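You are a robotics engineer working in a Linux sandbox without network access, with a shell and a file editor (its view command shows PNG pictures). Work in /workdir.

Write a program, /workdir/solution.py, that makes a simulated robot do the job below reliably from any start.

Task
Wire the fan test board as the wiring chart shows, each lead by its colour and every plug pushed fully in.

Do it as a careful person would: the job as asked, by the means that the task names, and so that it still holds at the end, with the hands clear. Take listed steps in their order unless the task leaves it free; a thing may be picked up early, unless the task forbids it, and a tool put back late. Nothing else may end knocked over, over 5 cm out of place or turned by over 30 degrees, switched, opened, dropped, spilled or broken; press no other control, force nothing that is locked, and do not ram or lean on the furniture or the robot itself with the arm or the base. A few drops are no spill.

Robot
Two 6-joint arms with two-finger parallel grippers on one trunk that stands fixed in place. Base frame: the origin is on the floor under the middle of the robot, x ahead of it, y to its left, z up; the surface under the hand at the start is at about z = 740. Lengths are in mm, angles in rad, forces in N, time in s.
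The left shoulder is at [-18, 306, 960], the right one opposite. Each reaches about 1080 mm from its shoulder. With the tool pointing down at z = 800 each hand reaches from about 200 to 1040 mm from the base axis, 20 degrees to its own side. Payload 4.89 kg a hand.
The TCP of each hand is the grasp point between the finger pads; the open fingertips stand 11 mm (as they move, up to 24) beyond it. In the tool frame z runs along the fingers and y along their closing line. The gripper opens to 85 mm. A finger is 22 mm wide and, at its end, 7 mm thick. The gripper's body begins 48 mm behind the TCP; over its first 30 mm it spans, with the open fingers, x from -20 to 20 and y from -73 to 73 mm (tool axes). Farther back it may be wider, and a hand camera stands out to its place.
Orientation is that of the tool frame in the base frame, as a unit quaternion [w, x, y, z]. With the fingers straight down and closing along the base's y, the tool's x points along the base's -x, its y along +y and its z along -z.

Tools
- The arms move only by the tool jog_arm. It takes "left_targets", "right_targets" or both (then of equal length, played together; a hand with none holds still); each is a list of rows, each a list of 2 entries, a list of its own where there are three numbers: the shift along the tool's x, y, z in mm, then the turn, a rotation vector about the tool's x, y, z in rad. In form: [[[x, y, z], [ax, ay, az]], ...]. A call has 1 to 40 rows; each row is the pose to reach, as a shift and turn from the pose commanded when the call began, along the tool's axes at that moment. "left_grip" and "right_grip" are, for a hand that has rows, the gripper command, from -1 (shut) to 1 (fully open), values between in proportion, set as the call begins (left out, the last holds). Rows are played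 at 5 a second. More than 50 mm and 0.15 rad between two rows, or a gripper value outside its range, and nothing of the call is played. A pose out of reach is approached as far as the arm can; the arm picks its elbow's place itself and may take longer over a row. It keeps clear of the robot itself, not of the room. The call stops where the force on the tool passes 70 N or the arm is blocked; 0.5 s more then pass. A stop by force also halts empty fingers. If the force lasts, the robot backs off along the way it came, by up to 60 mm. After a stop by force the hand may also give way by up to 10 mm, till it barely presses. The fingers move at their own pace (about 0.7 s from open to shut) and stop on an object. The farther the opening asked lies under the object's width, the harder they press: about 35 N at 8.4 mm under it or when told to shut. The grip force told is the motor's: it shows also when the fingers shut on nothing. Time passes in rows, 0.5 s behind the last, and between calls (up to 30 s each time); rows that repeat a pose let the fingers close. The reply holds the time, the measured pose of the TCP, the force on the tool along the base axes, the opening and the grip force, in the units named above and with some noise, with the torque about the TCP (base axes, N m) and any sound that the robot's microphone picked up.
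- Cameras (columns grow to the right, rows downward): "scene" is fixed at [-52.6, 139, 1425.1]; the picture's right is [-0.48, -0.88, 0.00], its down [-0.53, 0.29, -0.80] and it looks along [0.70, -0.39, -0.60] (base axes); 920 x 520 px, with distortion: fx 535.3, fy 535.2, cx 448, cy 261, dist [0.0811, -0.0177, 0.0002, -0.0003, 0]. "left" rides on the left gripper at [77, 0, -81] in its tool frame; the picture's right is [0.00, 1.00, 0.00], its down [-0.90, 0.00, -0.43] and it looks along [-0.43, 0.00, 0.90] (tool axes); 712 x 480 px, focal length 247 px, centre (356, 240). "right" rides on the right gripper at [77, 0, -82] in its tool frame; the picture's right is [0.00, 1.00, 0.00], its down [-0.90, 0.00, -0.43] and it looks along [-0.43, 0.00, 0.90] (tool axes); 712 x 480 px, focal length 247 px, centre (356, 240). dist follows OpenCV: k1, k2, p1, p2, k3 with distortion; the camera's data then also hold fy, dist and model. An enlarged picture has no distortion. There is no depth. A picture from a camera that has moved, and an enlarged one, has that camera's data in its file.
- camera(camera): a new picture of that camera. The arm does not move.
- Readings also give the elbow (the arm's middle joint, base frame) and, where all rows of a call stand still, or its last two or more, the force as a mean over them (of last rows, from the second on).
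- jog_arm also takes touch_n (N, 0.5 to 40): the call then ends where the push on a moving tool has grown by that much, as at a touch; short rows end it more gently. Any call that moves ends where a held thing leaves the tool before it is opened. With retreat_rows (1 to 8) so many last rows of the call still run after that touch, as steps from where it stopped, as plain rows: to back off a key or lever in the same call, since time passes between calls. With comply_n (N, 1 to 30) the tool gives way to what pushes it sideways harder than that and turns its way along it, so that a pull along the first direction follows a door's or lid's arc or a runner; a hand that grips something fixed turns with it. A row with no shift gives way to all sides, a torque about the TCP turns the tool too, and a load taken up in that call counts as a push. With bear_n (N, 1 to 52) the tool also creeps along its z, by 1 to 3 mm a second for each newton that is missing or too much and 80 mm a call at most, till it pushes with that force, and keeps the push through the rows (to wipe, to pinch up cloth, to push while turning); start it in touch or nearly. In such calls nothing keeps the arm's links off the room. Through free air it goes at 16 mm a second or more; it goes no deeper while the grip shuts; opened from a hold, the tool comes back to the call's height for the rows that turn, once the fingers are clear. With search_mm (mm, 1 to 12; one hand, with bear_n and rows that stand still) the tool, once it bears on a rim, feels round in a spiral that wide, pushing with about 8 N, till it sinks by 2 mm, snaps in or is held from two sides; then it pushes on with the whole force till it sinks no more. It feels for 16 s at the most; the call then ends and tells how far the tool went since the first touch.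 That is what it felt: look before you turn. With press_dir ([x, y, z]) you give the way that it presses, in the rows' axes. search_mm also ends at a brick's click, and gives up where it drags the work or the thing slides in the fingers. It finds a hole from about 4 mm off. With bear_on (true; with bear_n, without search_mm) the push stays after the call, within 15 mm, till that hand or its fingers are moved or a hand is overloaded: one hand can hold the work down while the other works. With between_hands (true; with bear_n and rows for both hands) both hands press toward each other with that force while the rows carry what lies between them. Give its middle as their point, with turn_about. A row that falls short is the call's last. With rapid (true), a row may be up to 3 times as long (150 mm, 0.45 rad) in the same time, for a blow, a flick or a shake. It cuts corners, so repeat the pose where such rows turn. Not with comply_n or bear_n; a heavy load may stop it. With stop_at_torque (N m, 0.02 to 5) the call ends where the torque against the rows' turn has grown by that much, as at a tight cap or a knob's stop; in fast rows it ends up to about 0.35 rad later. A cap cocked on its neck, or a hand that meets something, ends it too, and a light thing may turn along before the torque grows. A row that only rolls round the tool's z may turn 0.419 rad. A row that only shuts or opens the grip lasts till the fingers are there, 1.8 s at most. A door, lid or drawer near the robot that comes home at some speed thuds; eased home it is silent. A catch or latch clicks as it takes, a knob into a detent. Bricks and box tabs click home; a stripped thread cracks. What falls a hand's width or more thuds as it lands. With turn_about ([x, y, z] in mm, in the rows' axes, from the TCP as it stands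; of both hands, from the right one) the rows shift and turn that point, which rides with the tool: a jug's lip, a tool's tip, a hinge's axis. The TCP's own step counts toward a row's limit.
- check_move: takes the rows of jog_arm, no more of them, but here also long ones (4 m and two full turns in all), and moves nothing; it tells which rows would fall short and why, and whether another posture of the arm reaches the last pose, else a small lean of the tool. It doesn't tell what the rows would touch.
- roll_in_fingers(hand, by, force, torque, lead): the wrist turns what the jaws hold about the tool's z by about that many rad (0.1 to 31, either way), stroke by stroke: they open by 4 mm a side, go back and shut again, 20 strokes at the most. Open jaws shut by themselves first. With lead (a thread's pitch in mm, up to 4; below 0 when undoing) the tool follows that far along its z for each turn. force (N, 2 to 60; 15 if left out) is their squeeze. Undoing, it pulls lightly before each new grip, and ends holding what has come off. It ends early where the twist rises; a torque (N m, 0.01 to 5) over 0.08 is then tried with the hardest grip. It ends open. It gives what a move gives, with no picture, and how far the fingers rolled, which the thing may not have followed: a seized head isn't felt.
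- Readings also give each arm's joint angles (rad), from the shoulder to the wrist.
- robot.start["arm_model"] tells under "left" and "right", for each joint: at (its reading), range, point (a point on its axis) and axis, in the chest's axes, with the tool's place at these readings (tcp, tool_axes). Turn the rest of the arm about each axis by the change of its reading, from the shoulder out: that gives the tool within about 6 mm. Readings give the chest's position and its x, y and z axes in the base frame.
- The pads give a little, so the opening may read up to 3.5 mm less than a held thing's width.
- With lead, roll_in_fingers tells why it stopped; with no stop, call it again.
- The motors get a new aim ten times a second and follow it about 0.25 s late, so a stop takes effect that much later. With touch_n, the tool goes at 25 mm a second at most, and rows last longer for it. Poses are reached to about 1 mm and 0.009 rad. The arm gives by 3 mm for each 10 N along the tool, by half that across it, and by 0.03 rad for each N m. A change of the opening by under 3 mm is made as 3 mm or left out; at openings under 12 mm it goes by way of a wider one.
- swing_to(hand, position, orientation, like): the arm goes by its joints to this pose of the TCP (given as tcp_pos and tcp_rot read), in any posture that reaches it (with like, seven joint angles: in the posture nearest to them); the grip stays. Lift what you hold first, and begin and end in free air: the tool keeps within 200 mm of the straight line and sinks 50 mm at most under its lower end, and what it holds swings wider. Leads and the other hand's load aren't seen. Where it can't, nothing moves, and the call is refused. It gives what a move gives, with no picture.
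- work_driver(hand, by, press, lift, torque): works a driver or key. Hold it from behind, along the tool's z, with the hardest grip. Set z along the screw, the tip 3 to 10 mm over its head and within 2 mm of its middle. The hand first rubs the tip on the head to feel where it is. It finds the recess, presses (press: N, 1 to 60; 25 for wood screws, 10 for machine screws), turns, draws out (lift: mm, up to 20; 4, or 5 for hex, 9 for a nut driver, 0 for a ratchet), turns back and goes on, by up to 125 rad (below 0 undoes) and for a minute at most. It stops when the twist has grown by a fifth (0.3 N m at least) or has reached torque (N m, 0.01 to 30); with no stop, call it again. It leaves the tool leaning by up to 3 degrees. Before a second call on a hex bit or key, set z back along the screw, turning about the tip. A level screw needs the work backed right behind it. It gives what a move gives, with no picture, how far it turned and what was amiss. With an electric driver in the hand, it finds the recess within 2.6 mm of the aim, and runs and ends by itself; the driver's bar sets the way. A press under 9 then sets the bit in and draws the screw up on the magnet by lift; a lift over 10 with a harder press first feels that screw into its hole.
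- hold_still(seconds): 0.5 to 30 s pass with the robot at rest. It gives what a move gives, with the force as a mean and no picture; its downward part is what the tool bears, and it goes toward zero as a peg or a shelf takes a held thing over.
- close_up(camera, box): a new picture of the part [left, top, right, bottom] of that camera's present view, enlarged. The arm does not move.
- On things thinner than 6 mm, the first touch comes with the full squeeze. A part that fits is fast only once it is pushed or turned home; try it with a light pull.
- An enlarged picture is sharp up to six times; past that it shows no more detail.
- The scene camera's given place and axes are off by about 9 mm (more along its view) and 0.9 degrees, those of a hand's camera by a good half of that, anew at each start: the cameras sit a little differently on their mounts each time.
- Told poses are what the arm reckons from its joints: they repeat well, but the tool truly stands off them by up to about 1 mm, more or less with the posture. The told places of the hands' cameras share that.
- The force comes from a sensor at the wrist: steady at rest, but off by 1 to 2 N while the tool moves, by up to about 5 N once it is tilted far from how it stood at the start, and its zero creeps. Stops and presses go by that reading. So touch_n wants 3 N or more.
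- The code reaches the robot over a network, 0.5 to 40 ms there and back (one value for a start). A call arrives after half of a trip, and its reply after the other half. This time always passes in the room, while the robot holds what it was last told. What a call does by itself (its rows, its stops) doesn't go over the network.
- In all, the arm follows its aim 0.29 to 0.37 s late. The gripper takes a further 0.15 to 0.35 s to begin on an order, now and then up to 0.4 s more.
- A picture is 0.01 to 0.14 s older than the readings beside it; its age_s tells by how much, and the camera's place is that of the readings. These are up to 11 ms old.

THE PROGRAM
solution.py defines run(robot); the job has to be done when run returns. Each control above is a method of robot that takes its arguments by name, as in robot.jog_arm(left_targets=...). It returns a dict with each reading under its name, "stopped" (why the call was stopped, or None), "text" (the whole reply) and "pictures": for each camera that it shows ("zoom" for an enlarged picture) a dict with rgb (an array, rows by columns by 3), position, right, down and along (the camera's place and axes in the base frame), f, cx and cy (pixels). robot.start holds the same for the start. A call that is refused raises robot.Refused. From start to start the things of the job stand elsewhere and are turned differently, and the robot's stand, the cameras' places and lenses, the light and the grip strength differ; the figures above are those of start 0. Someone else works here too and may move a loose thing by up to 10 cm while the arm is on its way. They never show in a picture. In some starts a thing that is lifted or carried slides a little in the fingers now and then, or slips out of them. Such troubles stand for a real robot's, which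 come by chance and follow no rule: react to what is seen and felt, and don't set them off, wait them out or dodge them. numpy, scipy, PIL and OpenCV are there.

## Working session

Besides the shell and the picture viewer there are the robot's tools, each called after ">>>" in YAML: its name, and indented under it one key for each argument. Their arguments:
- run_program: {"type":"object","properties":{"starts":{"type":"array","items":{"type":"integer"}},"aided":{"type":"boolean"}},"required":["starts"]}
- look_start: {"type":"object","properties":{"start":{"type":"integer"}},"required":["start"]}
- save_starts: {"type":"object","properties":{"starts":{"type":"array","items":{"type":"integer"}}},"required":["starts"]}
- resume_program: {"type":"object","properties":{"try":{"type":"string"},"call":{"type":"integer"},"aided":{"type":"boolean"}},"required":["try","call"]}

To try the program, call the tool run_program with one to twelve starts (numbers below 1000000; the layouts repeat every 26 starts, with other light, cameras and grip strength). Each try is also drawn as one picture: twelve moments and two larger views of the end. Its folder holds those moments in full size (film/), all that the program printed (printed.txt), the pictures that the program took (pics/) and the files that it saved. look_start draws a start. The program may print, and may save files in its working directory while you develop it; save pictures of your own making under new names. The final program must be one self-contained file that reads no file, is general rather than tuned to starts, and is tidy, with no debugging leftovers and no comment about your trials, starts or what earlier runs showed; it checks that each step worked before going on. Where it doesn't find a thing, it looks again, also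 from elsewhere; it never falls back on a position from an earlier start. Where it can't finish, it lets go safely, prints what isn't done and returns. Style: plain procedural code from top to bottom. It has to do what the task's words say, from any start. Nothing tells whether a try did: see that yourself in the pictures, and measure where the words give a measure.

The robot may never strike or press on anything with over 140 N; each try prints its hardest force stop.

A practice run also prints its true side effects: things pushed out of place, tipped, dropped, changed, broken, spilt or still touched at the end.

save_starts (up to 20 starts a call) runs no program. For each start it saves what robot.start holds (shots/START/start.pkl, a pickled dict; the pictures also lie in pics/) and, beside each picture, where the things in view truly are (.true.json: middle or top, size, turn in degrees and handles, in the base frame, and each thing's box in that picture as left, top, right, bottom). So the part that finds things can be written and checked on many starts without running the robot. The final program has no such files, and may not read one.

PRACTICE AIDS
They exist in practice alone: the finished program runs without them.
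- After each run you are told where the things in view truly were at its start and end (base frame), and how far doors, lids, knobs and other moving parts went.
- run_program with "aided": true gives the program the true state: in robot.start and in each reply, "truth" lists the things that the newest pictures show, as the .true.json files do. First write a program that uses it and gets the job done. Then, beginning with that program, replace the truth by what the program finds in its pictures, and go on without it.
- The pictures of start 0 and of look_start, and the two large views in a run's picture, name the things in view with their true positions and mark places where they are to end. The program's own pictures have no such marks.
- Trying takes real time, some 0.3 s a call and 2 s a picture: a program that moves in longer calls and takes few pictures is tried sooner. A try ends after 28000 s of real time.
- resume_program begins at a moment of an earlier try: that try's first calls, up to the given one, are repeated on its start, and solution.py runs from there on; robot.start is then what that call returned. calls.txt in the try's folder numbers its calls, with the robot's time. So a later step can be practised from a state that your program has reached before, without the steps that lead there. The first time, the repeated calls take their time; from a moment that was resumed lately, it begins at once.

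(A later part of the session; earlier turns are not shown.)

View /workdir/v/m0.png

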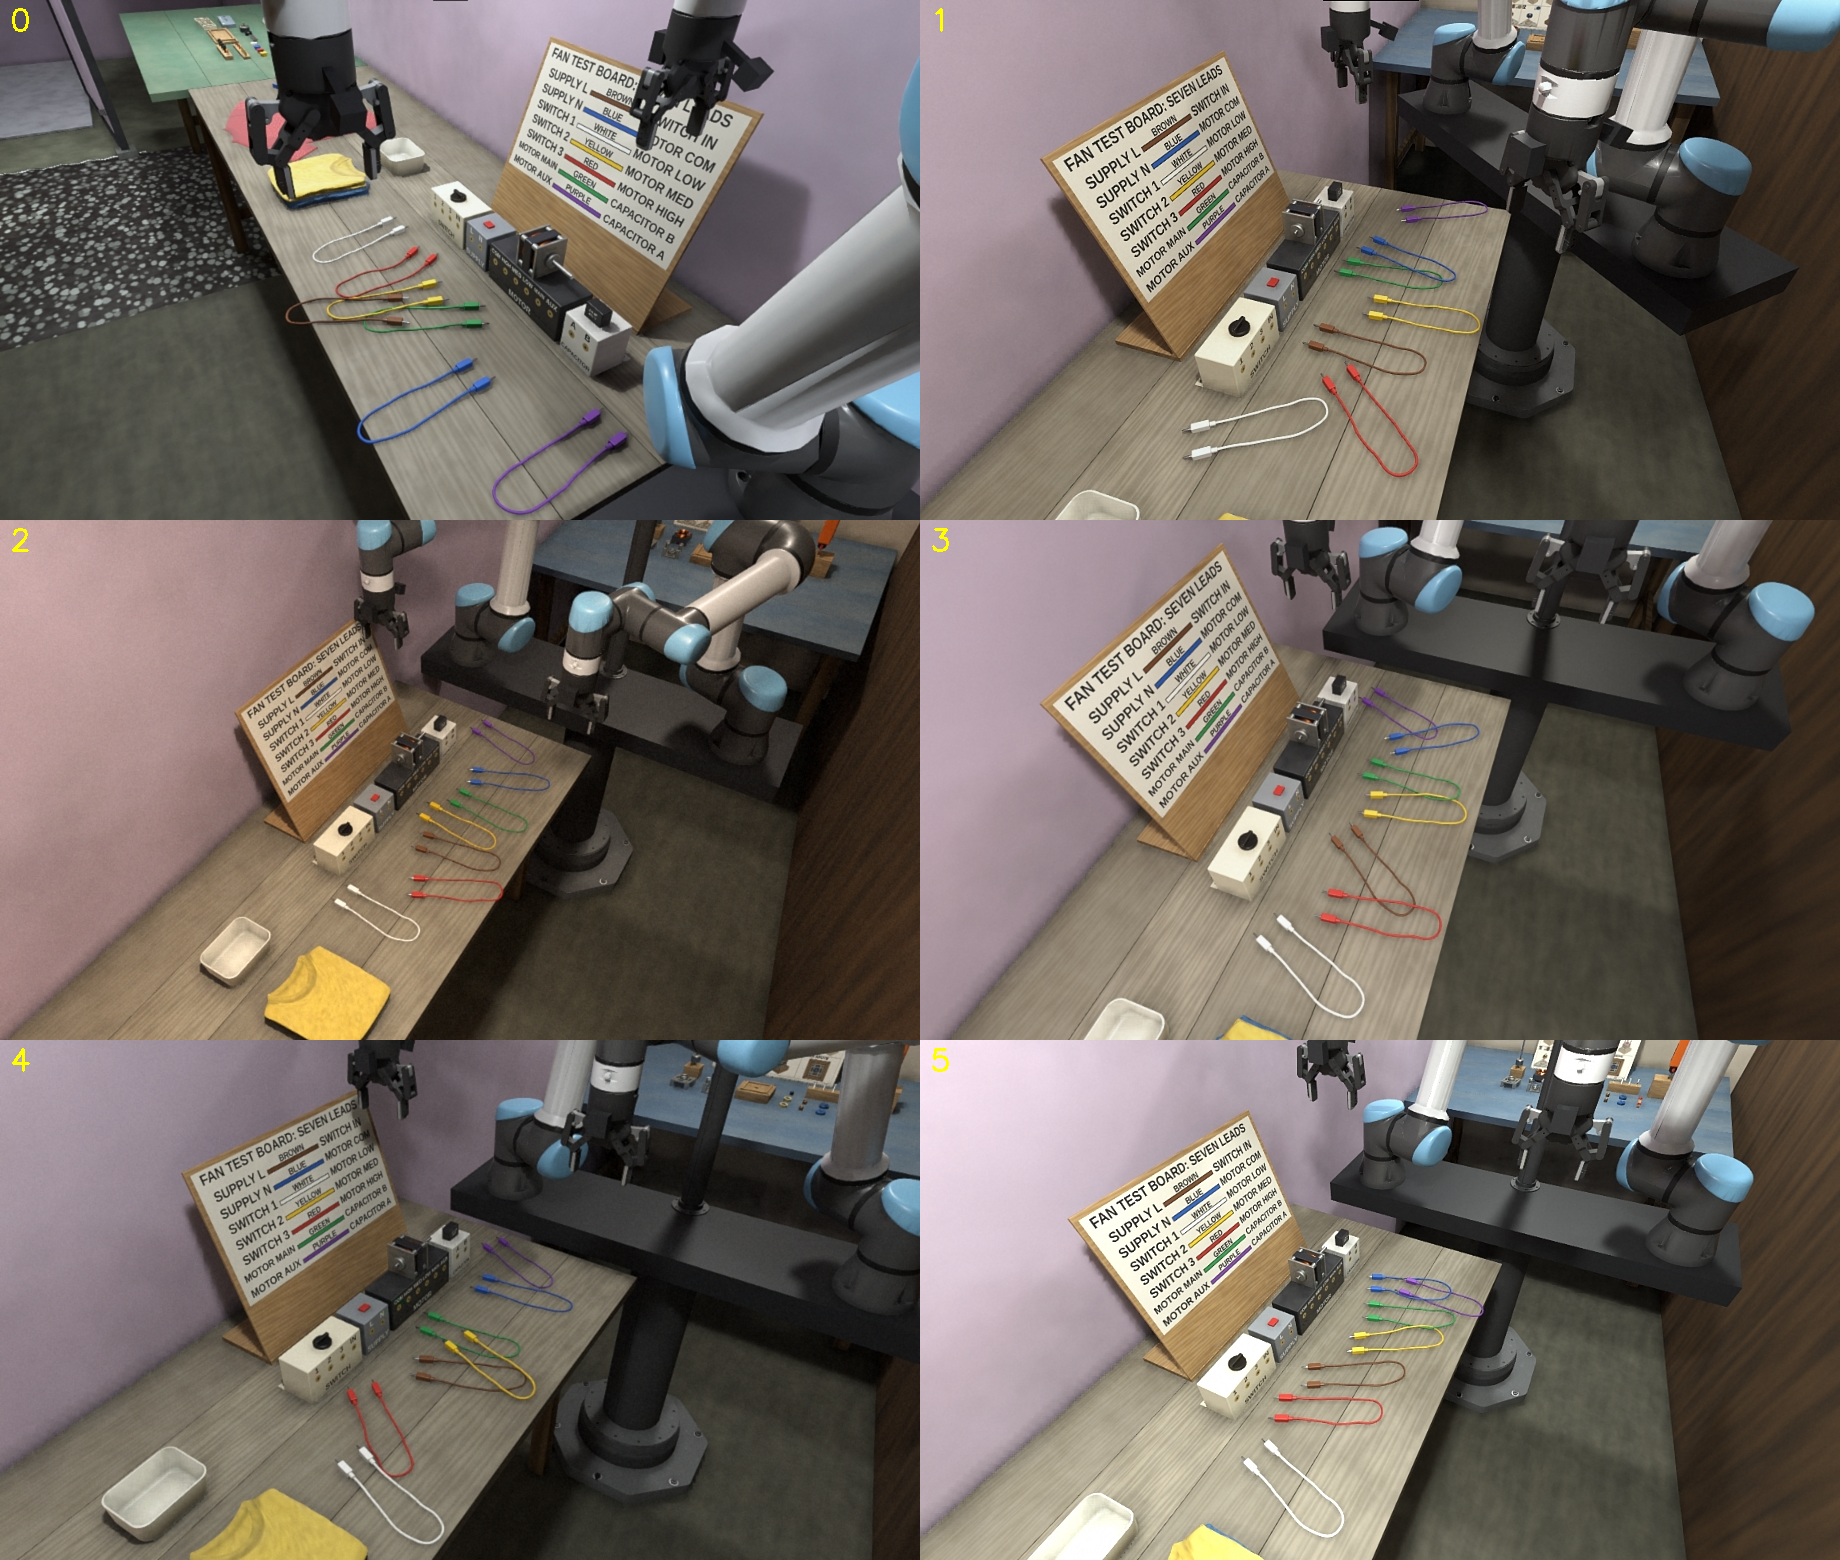

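View /workdir/v/m6.png

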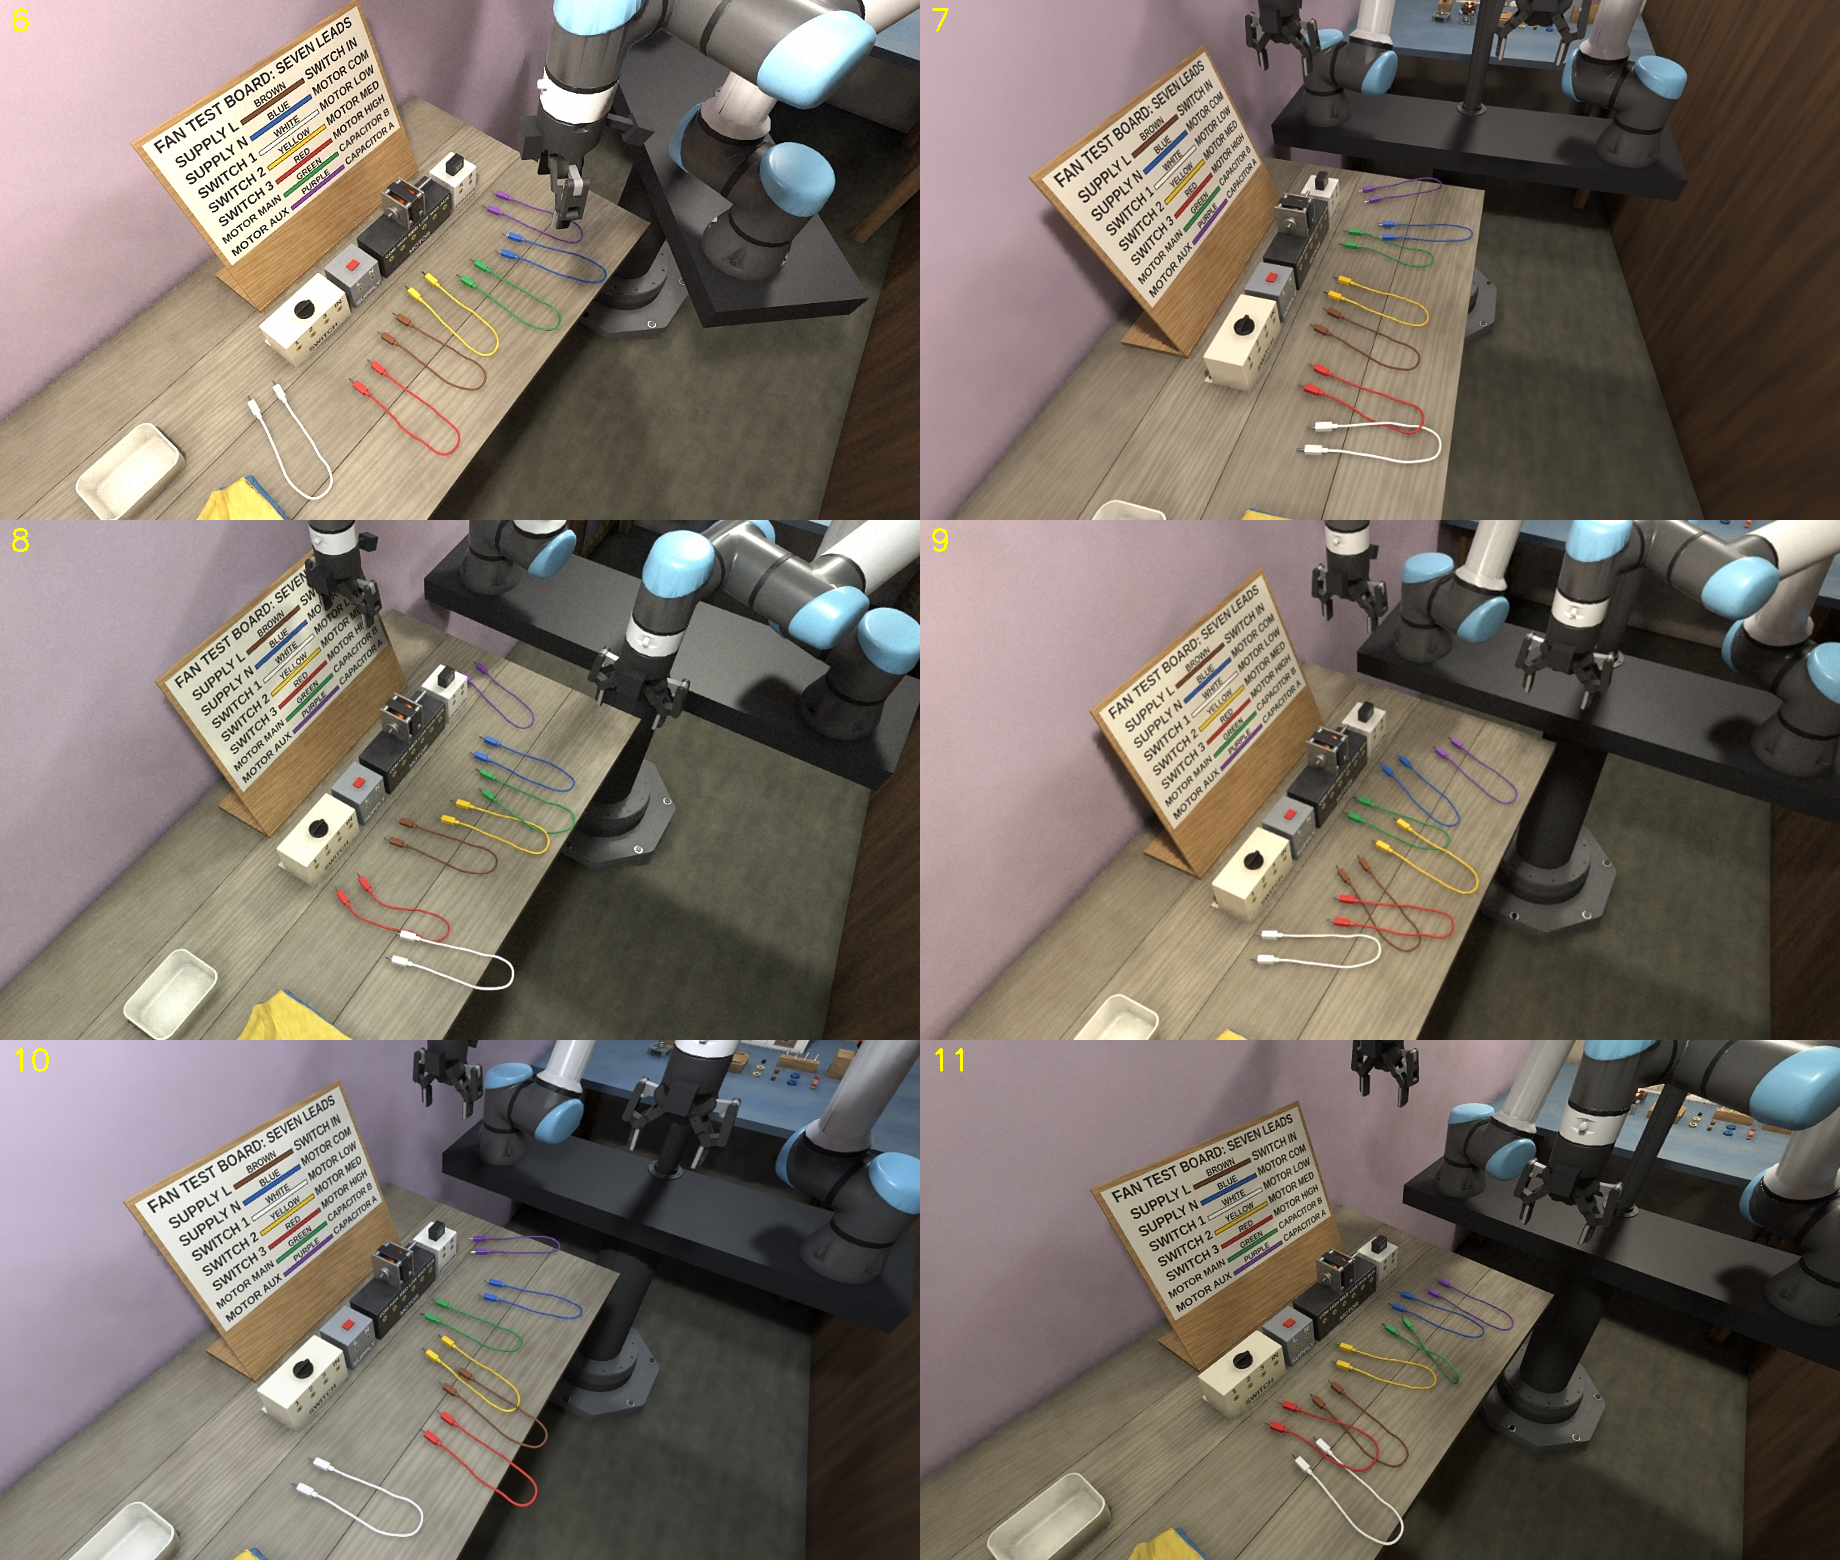

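View /workdir/v/m12.png

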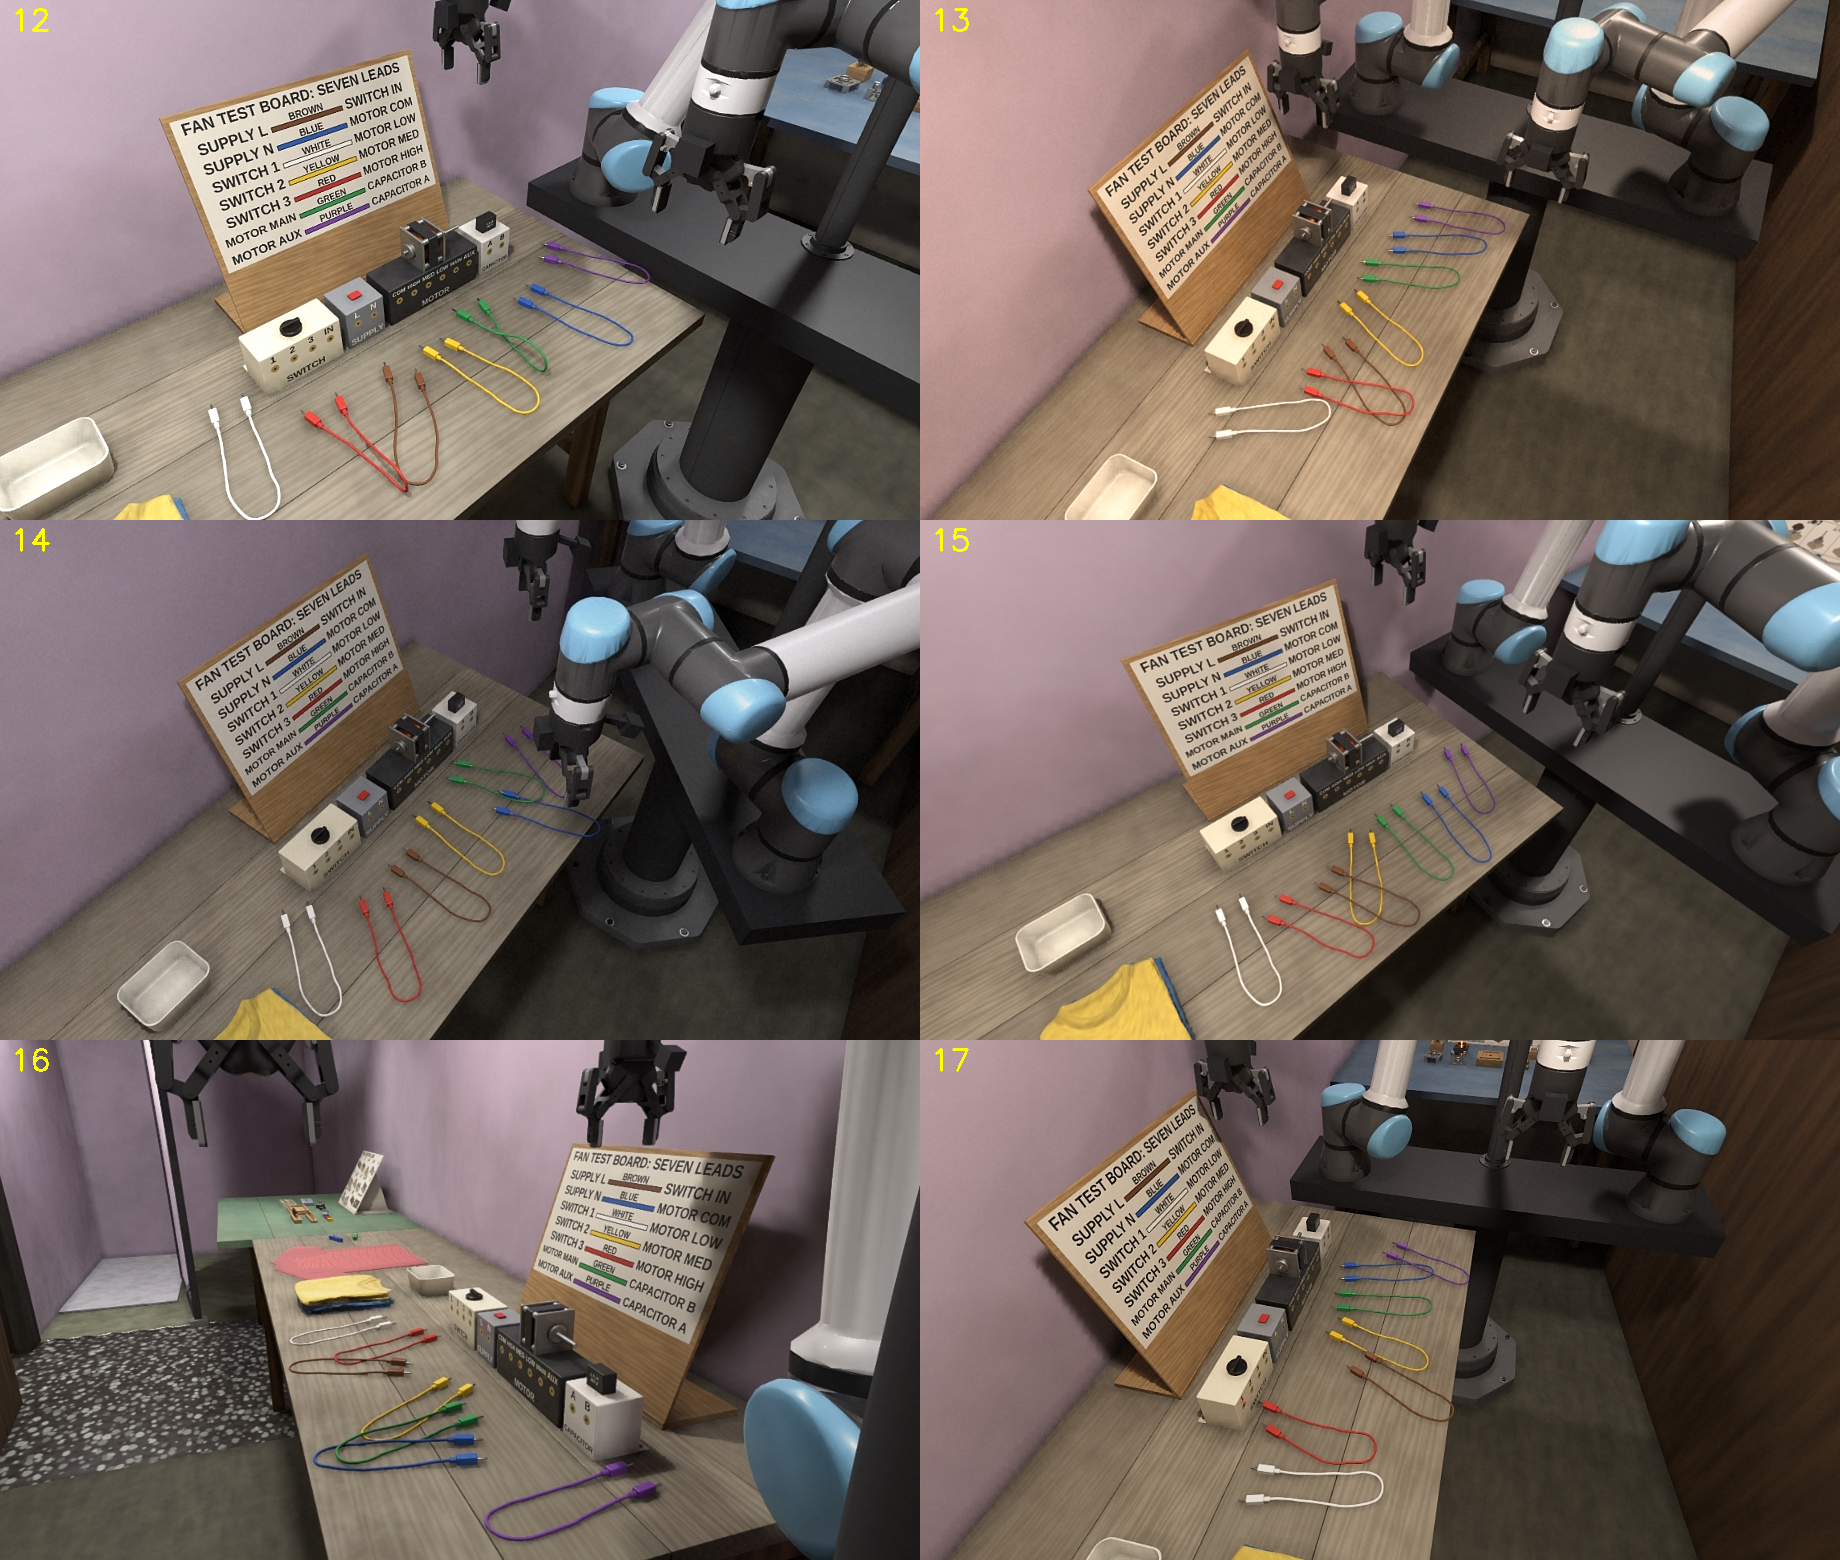

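View /workdir/v/m18.png

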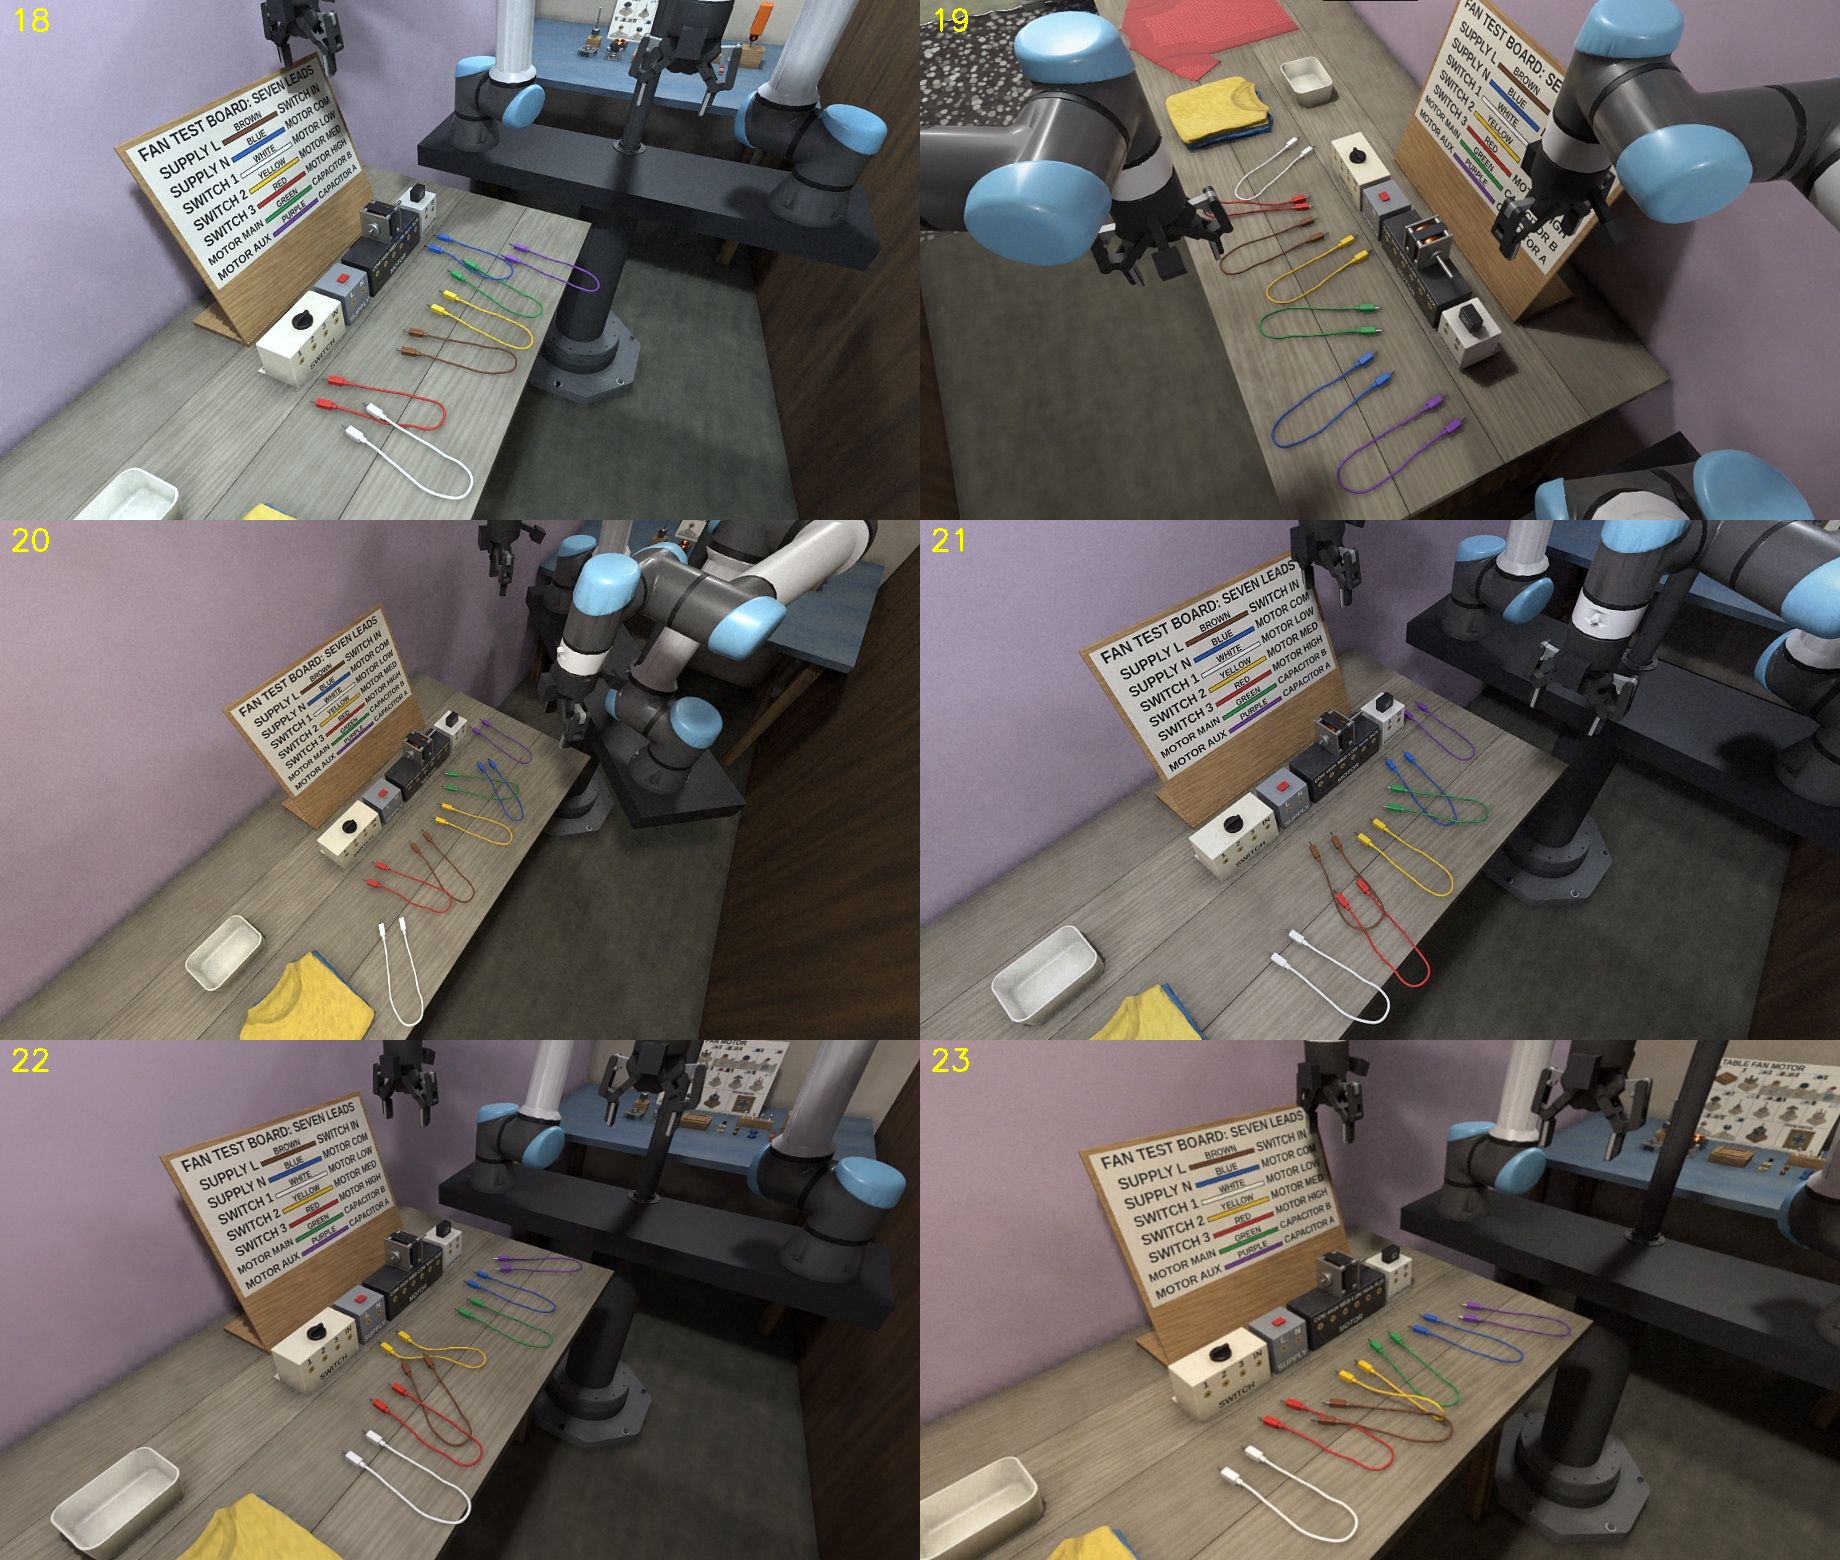

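```bash
cd /workdir; python3 -c "
import pickle,json,numpy as np
names=set()
for i in range(26):
    d=pickle.load(open(f'shots/{i}/start.pkl','rb'))
    print(i,d['left_tcp_pos'],d['left_tcp_rot'],d['right_tcp_pos'],d['right_tcp_rot'],d['pictures']['scene']['position'],d['pictures']['scene']['f'],d['pictures']['left']['f'],d['pictures']['right']['f'],d['chest position'])
    for c in ('scene','left','right'):
        for t in json.load(open(f'shots/{i}/pics/000_{c}.true.json'))['things']: names.add(t['name'])
print(names)
"
```

```text
0 [473.3, -27.7, 1136.2] [0.001, 0.0, 1.0, 0.0] [409.3, -481.1, 1117.2] [0.0, 0.0, 1.0, 0.0] [ -52.6  139.  1425.1] 535.3 247.4 247.4 [0.0, -0.1, 960.0]
1 [568.8, 539.2, 1110.0] [0.0, 0.0, 1.0, 0.0] [559.5, -32.5, 1071.7] [0.0, 0.0, 1.0, 0.0] [ 996.5  942.  1494.7] 543.3 247.4 247.4 [0.0, 0.1, 960.0]
2 [551.4, 99.6, 1113.5] [0.0, 0.0, 1.0, 0.0] [526.5, -421.1, 1124.3] [0.0, 0.0, 1.0, 0.0] [1673.3  455.5 2117.5] 684.6 247.4 247.4 [-0.0, 0.0, 959.9]
3 [474.4, 16.8, 1179.1] [0.0, 0.001, 1.0, 0.0] [430.5, -430.3, 1079.1] [0.001, 0.0, 1.0, 0.0] [1195.1  -36.6 1606.5] 488.6 247.4 247.4 [0.1, 0.0, 960.1]
4 [471.2, -53.0, 1122.4] [0.0, 0.0, 1.0, 0.0] [501.7, -494.2, 1145.7] [0.0, 0.0, 1.0, 0.0] [1503.5  299.8 1671. ] 678.1 247.4 247.4 [0.0, -0.1, 960.1]
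5 [465.6, 88.0, 1155.5] [0.001, 0.002, 1.0, -0.001] [412.6, -379.3, 1173.7] [0.001, 0.0, 1.0, 0.001] [1275.2  133.6 1570.8] 466.8 247.4 247.4 [-0.0, -0.0, 960.0]
6 [518.7, 544.5, 1172.1] [0.0, 0.0, 1.0, 0.0] [474.1, 9.6, 1166.9] [0.0, 0.0, 1.0, 0.0] [ 707.4 1009.5 1725.7] 568.2 247.4 247.4 [0.0, -0.1, 959.9]
7 [465.6, 92.4, 1178.9] [0.0, -0.001, 1.0, 0.0] [416.2, -375.2, 1089.3] [0.001, 0.0, 1.0, 0.0] [1340.5   24.8 1506.4] 484.8 247.4 247.4 [-0.0, -0.1, 960.0]
8 [549.5, 107.2, 1097.6] [-0.001, -0.002, 1.0, 0.0] [590.6, -423.6, 1071.4] [0.0, 0.0, 1.0, 0.0] [1307.8  248.  1939.9] 684.6 247.4 247.4 [-0.0, 0.1, 959.8]
9 [474.3, -8.0, 1105.7] [0.0, 0.0, 1.0, 0.0] [430.6, -417.4, 1093.8] [0.0, 0.0, 1.0, 0.0] [1397.5  125.5 1841.7] 684.6 247.4 247.4 [0.0, -0.3, 960.0]
10 [472.1, 49.3, 1165.7] [0.0, 0.0, 1.0, 0.0] [409.1, -383.5, 1090.2] [0.001, 0.001, 1.0, 0.0] [1243.7  146.9 1601.4] 515.6 247.4 247.4 [0.1, -0.1, 960.1]
11 [560.3, -18.8, 1090.0] [0.0, 0.0, 1.0, 0.0] [432.9, -449.9, 1160.8] [0.002, 0.001, 1.0, 0.0] [1252.9  125.3 1528.4] 468.5 247.4 247.4 [0.0, 0.0, 959.9]
12 [473.9, -17.0, 1105.1] [0.0, 0.0, 1.0, 0.0] [391.9, -526.4, 1127.1] [0.0, 0.0, 1.0, 0.0] [1119.2  277.1 1528.3] 622.5 247.4 247.4 [-0.0, 0.1, 960.0]
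13 [547.7, 119.5, 1096.4] [0.0, 0.0, 1.0, 0.0] [551.1, -339.4, 1099.5] [0.0, 0.001, 1.0, 0.0] [1464.1  234.6 1892.9] 684.6 247.4 247.4 [-0.1, -0.0, 959.9]
14 [508.8, 419.2, 1123.4] [0.0, 0.0, 1.0, 0.0] [474.5, 7.0, 1138.5] [0.0, 0.0, 1.0, 0.001] [ 771.4 1045.9 1925.1] 684.6 247.4 247.4 [0.0, 0.1, 960.0]
15 [470.0, 65.7, 1150.5] [0.0, 0.0, 1.0, 0.0] [433.5, -355.5, 1175.1] [-0.002, -0.001, 1.0, 0.0] [1024.   296.6 1649.7] 461.8 247.4 247.4 [-0.1, 0.0, 960.1]
16 [471.5, 54.1, 1162.1] [0.0, 0.0, 1.0, 0.0] [636.4, -462.9, 1142.2] [-0.001, 0.001, 1.0, 0.001] [-100.6   88.3 1176.4] 578.7 247.4 247.4 [-0.1, -0.1, 959.9]
17 [472.1, 45.5, 1109.9] [0.0, 0.0, 1.0, 0.0] [442.2, -520.4, 1103.1] [-0.003, 0.0, 1.0, -0.001] [1321.1  -64.7 1528.2] 495.3 247.4 247.4 [-0.0, -0.0, 960.0]
18 [469.0, 71.5, 1153.6] [0.0, 0.0, 1.0, 0.0] [593.7, -538.4, 1156.6] [0.0, 0.0, 1.0, 0.001] [1327.4   76.7 1478.6] 500.7 247.4 247.4 [0.1, 0.0, 960.0]
19 [558.9, 36.5, 1085.3] [0.0, -0.001, 1.0, 0.0] [404.5, -388.3, 1080.6] [0.0, -0.001, 1.0, 0.0] [ 112.6    6.2 1629.2] 542.1 247.4 247.4 [0.0, 0.1, 960.1]
20 [452.5, 500.9, 1144.8] [0.0, -0.001, 1.0, 0.0] [471.7, 48.8, 1176.9] [0.0, 0.0, 1.0, 0.0] [ 754.1  993.  1715.6] 401.8 247.4 247.4 [-0.1, 0.1, 960.1]
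21 [559.2, 43.9, 1095.0] [0.0, 0.0, 1.0, 0.001] [584.4, -424.4, 1123.6] [0.0, 0.0, 1.0, 0.0] [1171.6  197.  1617.8] 500.3 247.4 247.4 [-0.0, 0.0, 960.0]
22 [472.9, 40.8, 1170.3] [0.001, -0.001, 1.0, -0.001] [489.6, -421.0, 1106.9] [0.0, 0.0, 1.0, 0.0] [1304.6  186.7 1423.3] 472.7 247.4 247.4 [0.0, 0.0, 960.0]
23 [474.3, 1.9, 1156.0] [0.0, 0.0, 1.0, 0.0] [542.6, -428.5, 1106.2] [0.0, 0.0, 1.0, 0.0] [1239.6  299.1 1390.6] 527.8 247.4 247.4 [0.2, 0.1, 960.2]
24 [589.3, 128.9, 1095.4] [0.0, 0.001, 1.0, 0.0] [451.9, -331.6, 1155.0] [0.0, 0.0, 1.0, 0.0] [1179.7  262.8 1606.8] 519.6 247.4 247.4 [-0.0, -0.1, 960.0]
25 [582.3, 121.3, 1112.7] [-0.001, 0.0, 1.0, 0.0] [569.4, -374.1, 1128.7] [0.0, 0.0, 1.0, -0.001] [-148.6   96.5 1305.4] 607.0 247.4 247.4 [-0.0, 0.0, 959.9]
{'white test lead', 'yellow test plug', 'brown test plug', 'yellow test lead', 'red test plug', 'blue test plug', 'brown test lead', 'white test plug', 'blue test lead', 'green test lead', 'red test lead'}
```

```bash
cd /workdir; python3 -c "
import cv2,numpy as np
ims=[cv2.imread(f'shots/{i}/pics/000_scene.png') for i in (24,25)]
top=np.hstack(ims)
b=[np.hstack([cv2.imread(f'shots/{i}/pics/000_{c}.png') for c in ('left','right')]) for i in (1,20)]
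b=[np.pad(x,((0,0),(0,1840-x.shape[1]),(0,0))) for x in b]
cv2.imwrite('v/a.png',np.vstack([top]+b))
"; cat shots/1/pics/000_right.true.json | head -c 3000
```

```text
{"time_s": 0.0, "things": [{"name": "brown test lead", "centre": [689.0, 360.0, 743.0], "corners": [[772.0, 308.0, 746.0], [645.0, 424.0, 742.0], [622.0, 398.0, 742.0], [737.0, 275.0, 746.0]], "top_z": 746.0, "box": [515, 208, 613, 281]}, {"name": "brown test plug", "centre": [789.0, 291.0, 746.0], "size": [12.0, 12.0, 51.0], "yaw": -136.0, "tilt": 90, "foot_top_z": [740.0, 752.0], "box": [504, 280, 528, 295]}, {"name": "brown test plug", "centre": [754.0, 258.0, 746.0], "size": [12.0, 12.0, 51.0], "yaw": -136.0, "tilt": 90, "foot_top_z": [740.0, 752.0], "box": [492, 265, 516, 281]}, {"name": "blue test lead", "centre": [498.0, 166.0, 744.0], "corners": [[470.0, 243.0, 745.0], [445.0, 229.0, 743.0], [527.0, 75.0, 746.0], [566.0, 96.0, 746.0]], "top_z": 747.0, "box": [425, 90, 546, 178]}, {"name": "blue test plug", "centre": [580.0, 76.0, 746.0], "size": [12.0, 12.0, 51.0], "yaw": -145.0, "tilt": 90, "foot_top_z": [740.0, 752.0], "box": [408, 176, 436, 195]}, {"name": "blue test plug", "centre": [539.0, 54.0, 746.0], "size": [12.0, 12.0, 51.0], "yaw": -150.0, "tilt": 90, "foot_top_z": [740.0, 752.0], "box": [395, 150, 426, 169]}, {"name": "white test lead", "centre": [902.0, 411.0, 743.0], "corners": [[998.0, 419.0, 746.0], [828.0, 437.0, 742.0], [825.0, 402.0, 742.0], [990.0, 371.0, 746.0]], "top_z": 746.0, "box": [529, 298, 580, 360]}, {"name": "white test plug", "centre": [1023.0, 414.0, 746.0], "size": [12.0, 12.0, 51.0], "yaw": -100.0, "tilt": 90, "foot_top_z": [740.0, 752.0]}, {"name": "white test plug", "centre": [1014.0, 367.0, 746.0], "size": [12.0, 12.0, 51.0], "yaw": -100.0, "tilt": 90, "foot_top_z":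 [740.0, 752.0]}, {"name": "yellow test lead", "centre": [548.0, 323.0, 743.0], "corners": [[636.0, 284.0, 746.0], [499.0, 386.0, 742.0], [480.0, 353.0, 742.0], [606.0, 246.0, 746.0]], "top_z": 746.0, "box": [518, 117, 630, 218]}, {"name": "yellow test plug", "centre": [656.0, 268.0, 746.0], "size": [12.0, 12.0, 51.0], "yaw": -128.0, "tilt": 90, "foot_top_z": [740.0, 752.0], "box": [511, 216, 537, 238]}, {"name": "yellow test plug", "centre": [626.0, 231.0, 746.0], "size": [12.0, 12.0, 51.0], "yaw": -128.0, "tilt": 90, "foot_top_z": [740.0, 752.0], "box": [495, 200, 520, 223]}, {"name": "red test lead", "centre": [763.0, 495.0, 743.0], "corners": [[773.0, 574.0, 742.0], [736.0, 570.0, 742.0], [749.0, 398.0, 746.0], [797.0, 404.0, 746.0]], "top_z": 746.0, "box": [570, 261, 668, 292]}, {"name": "red test plug", "centre": [800.0, 379.0, 746.0], "size": [12.0, 12.0, 51.0], "yaw": -174.0, "tilt": 90, "foot_top_z": [740.0, 752.0], "box": [544, 288, 571, 297]}, {"name": "red test plug", "centre": [752.0, 374.0, 746.0], "size": [12.0, 12.0, 51.0], "yaw": -174.0, "tilt": 90, "foot_top_z": [740.0, 752.0], "box": [549, 268, 578, 277]}, {"name": "green test lead", "centre": [548.0, 187.0, 743.0], "corners": [[636.0, 142.0, 746.0], [498.0, 246.0, 742.0], [475.0, 220.0, 742.0], [605.0, 114.0, 746.0]], "top_z": 746.0, "box": [441, 114, 539, 217]}]}
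```

View /workdir/v/a.png

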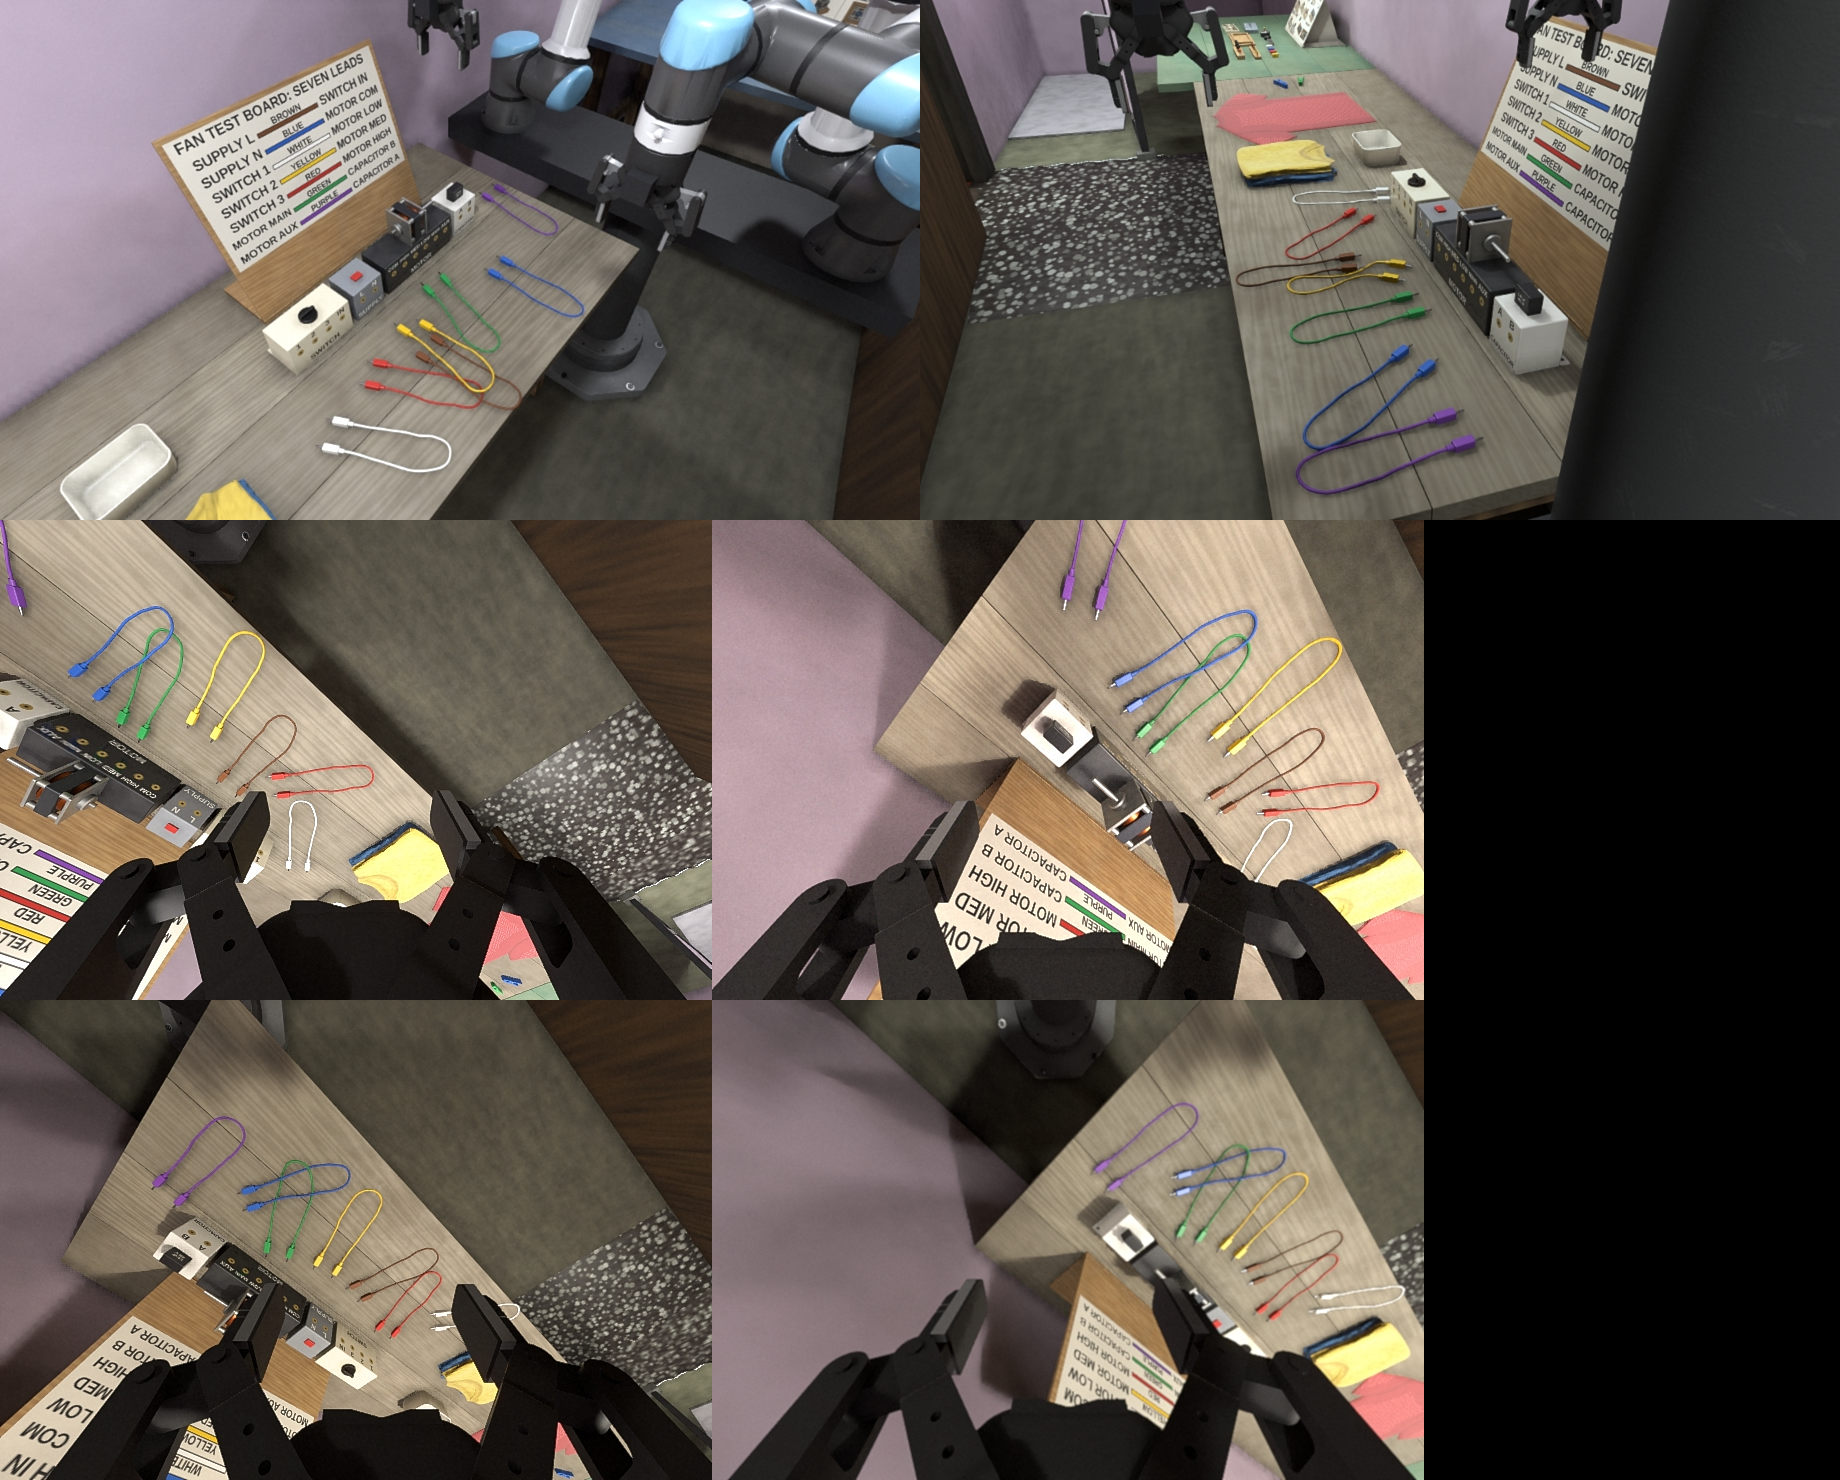

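```bash
cd /workdir; cat > solution.py <<'EOF'
import numpy as np, pickle
from scipy.spatial.transform import Rotation as Rot

def q2R(q): return Rot.from_quat([q[1],q[2],q[3],q[0]]).as_matrix()
def tool(d, tilt):
    d=np.array([d[0],d[1],0.]); d/=np.linalg.norm(d)
    z=np.array([0,0,-1.])*np.cos(tilt)+d*np.sin(tilt)
    x=-d*np.cos(tilt)+np.array([0,0,-1.])*np.sin(tilt)
    return np.column_stack([x,np.cross(z,x),z])
def run(robot):
    st={'r':robot.start}
    cmd={h:(np.array(robot.start[h+'_tcp_pos']),q2R(robot.start[h+'_tcp_rot'])) for h in ('left','right')}
    def goto(h,p,R,**kw):
        p0,R0=cmd[h]
        d=R0.T@(np.array(p,float)-p0); w=Rot.from_matrix(R0.T@R).as_rotvec()
        n=int(max(1,np.ceil(np.linalg.norm(d)/45),np.ceil(np.linalg.norm(w)/.14)))
        rows=[[list(d*k/n),list(w*k/n)] for k in range(1,n+1)]
        r=robot.jog_arm(**{h+'_targets':rows},**kw)
        cmd[h]=(np.array(p,float),R)
        print(r['text']); print(list(r.keys()), list(r.get('pictures',{}).keys()))
        return r
    log=[]
    def shot(h,box=None):
        r=robot.camera(camera=h) if box is None else robot.close_up(camera=h,box=box)
        log.append(r)
        print({k:v for k,v in r.items() if k not in('pictures','text')})
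        return r
    print(robot.check_move(left_targets=[[[0,0,100],[0,0,0]]]))
    goto('right',[450,-200,1100],tool([1,0],0))
    goto('right',[450,-200,1000],tool([0,-1],0.3))
    for x in (450,600,750,850):
        goto('right',[x,-230,860],tool([0,-1],0.5))
        shot('right')
        shot('right',[178,60,534,300])
    pickle.dump(log,open('log.pkl','wb'))
EOF
```

```text
(no output)
```

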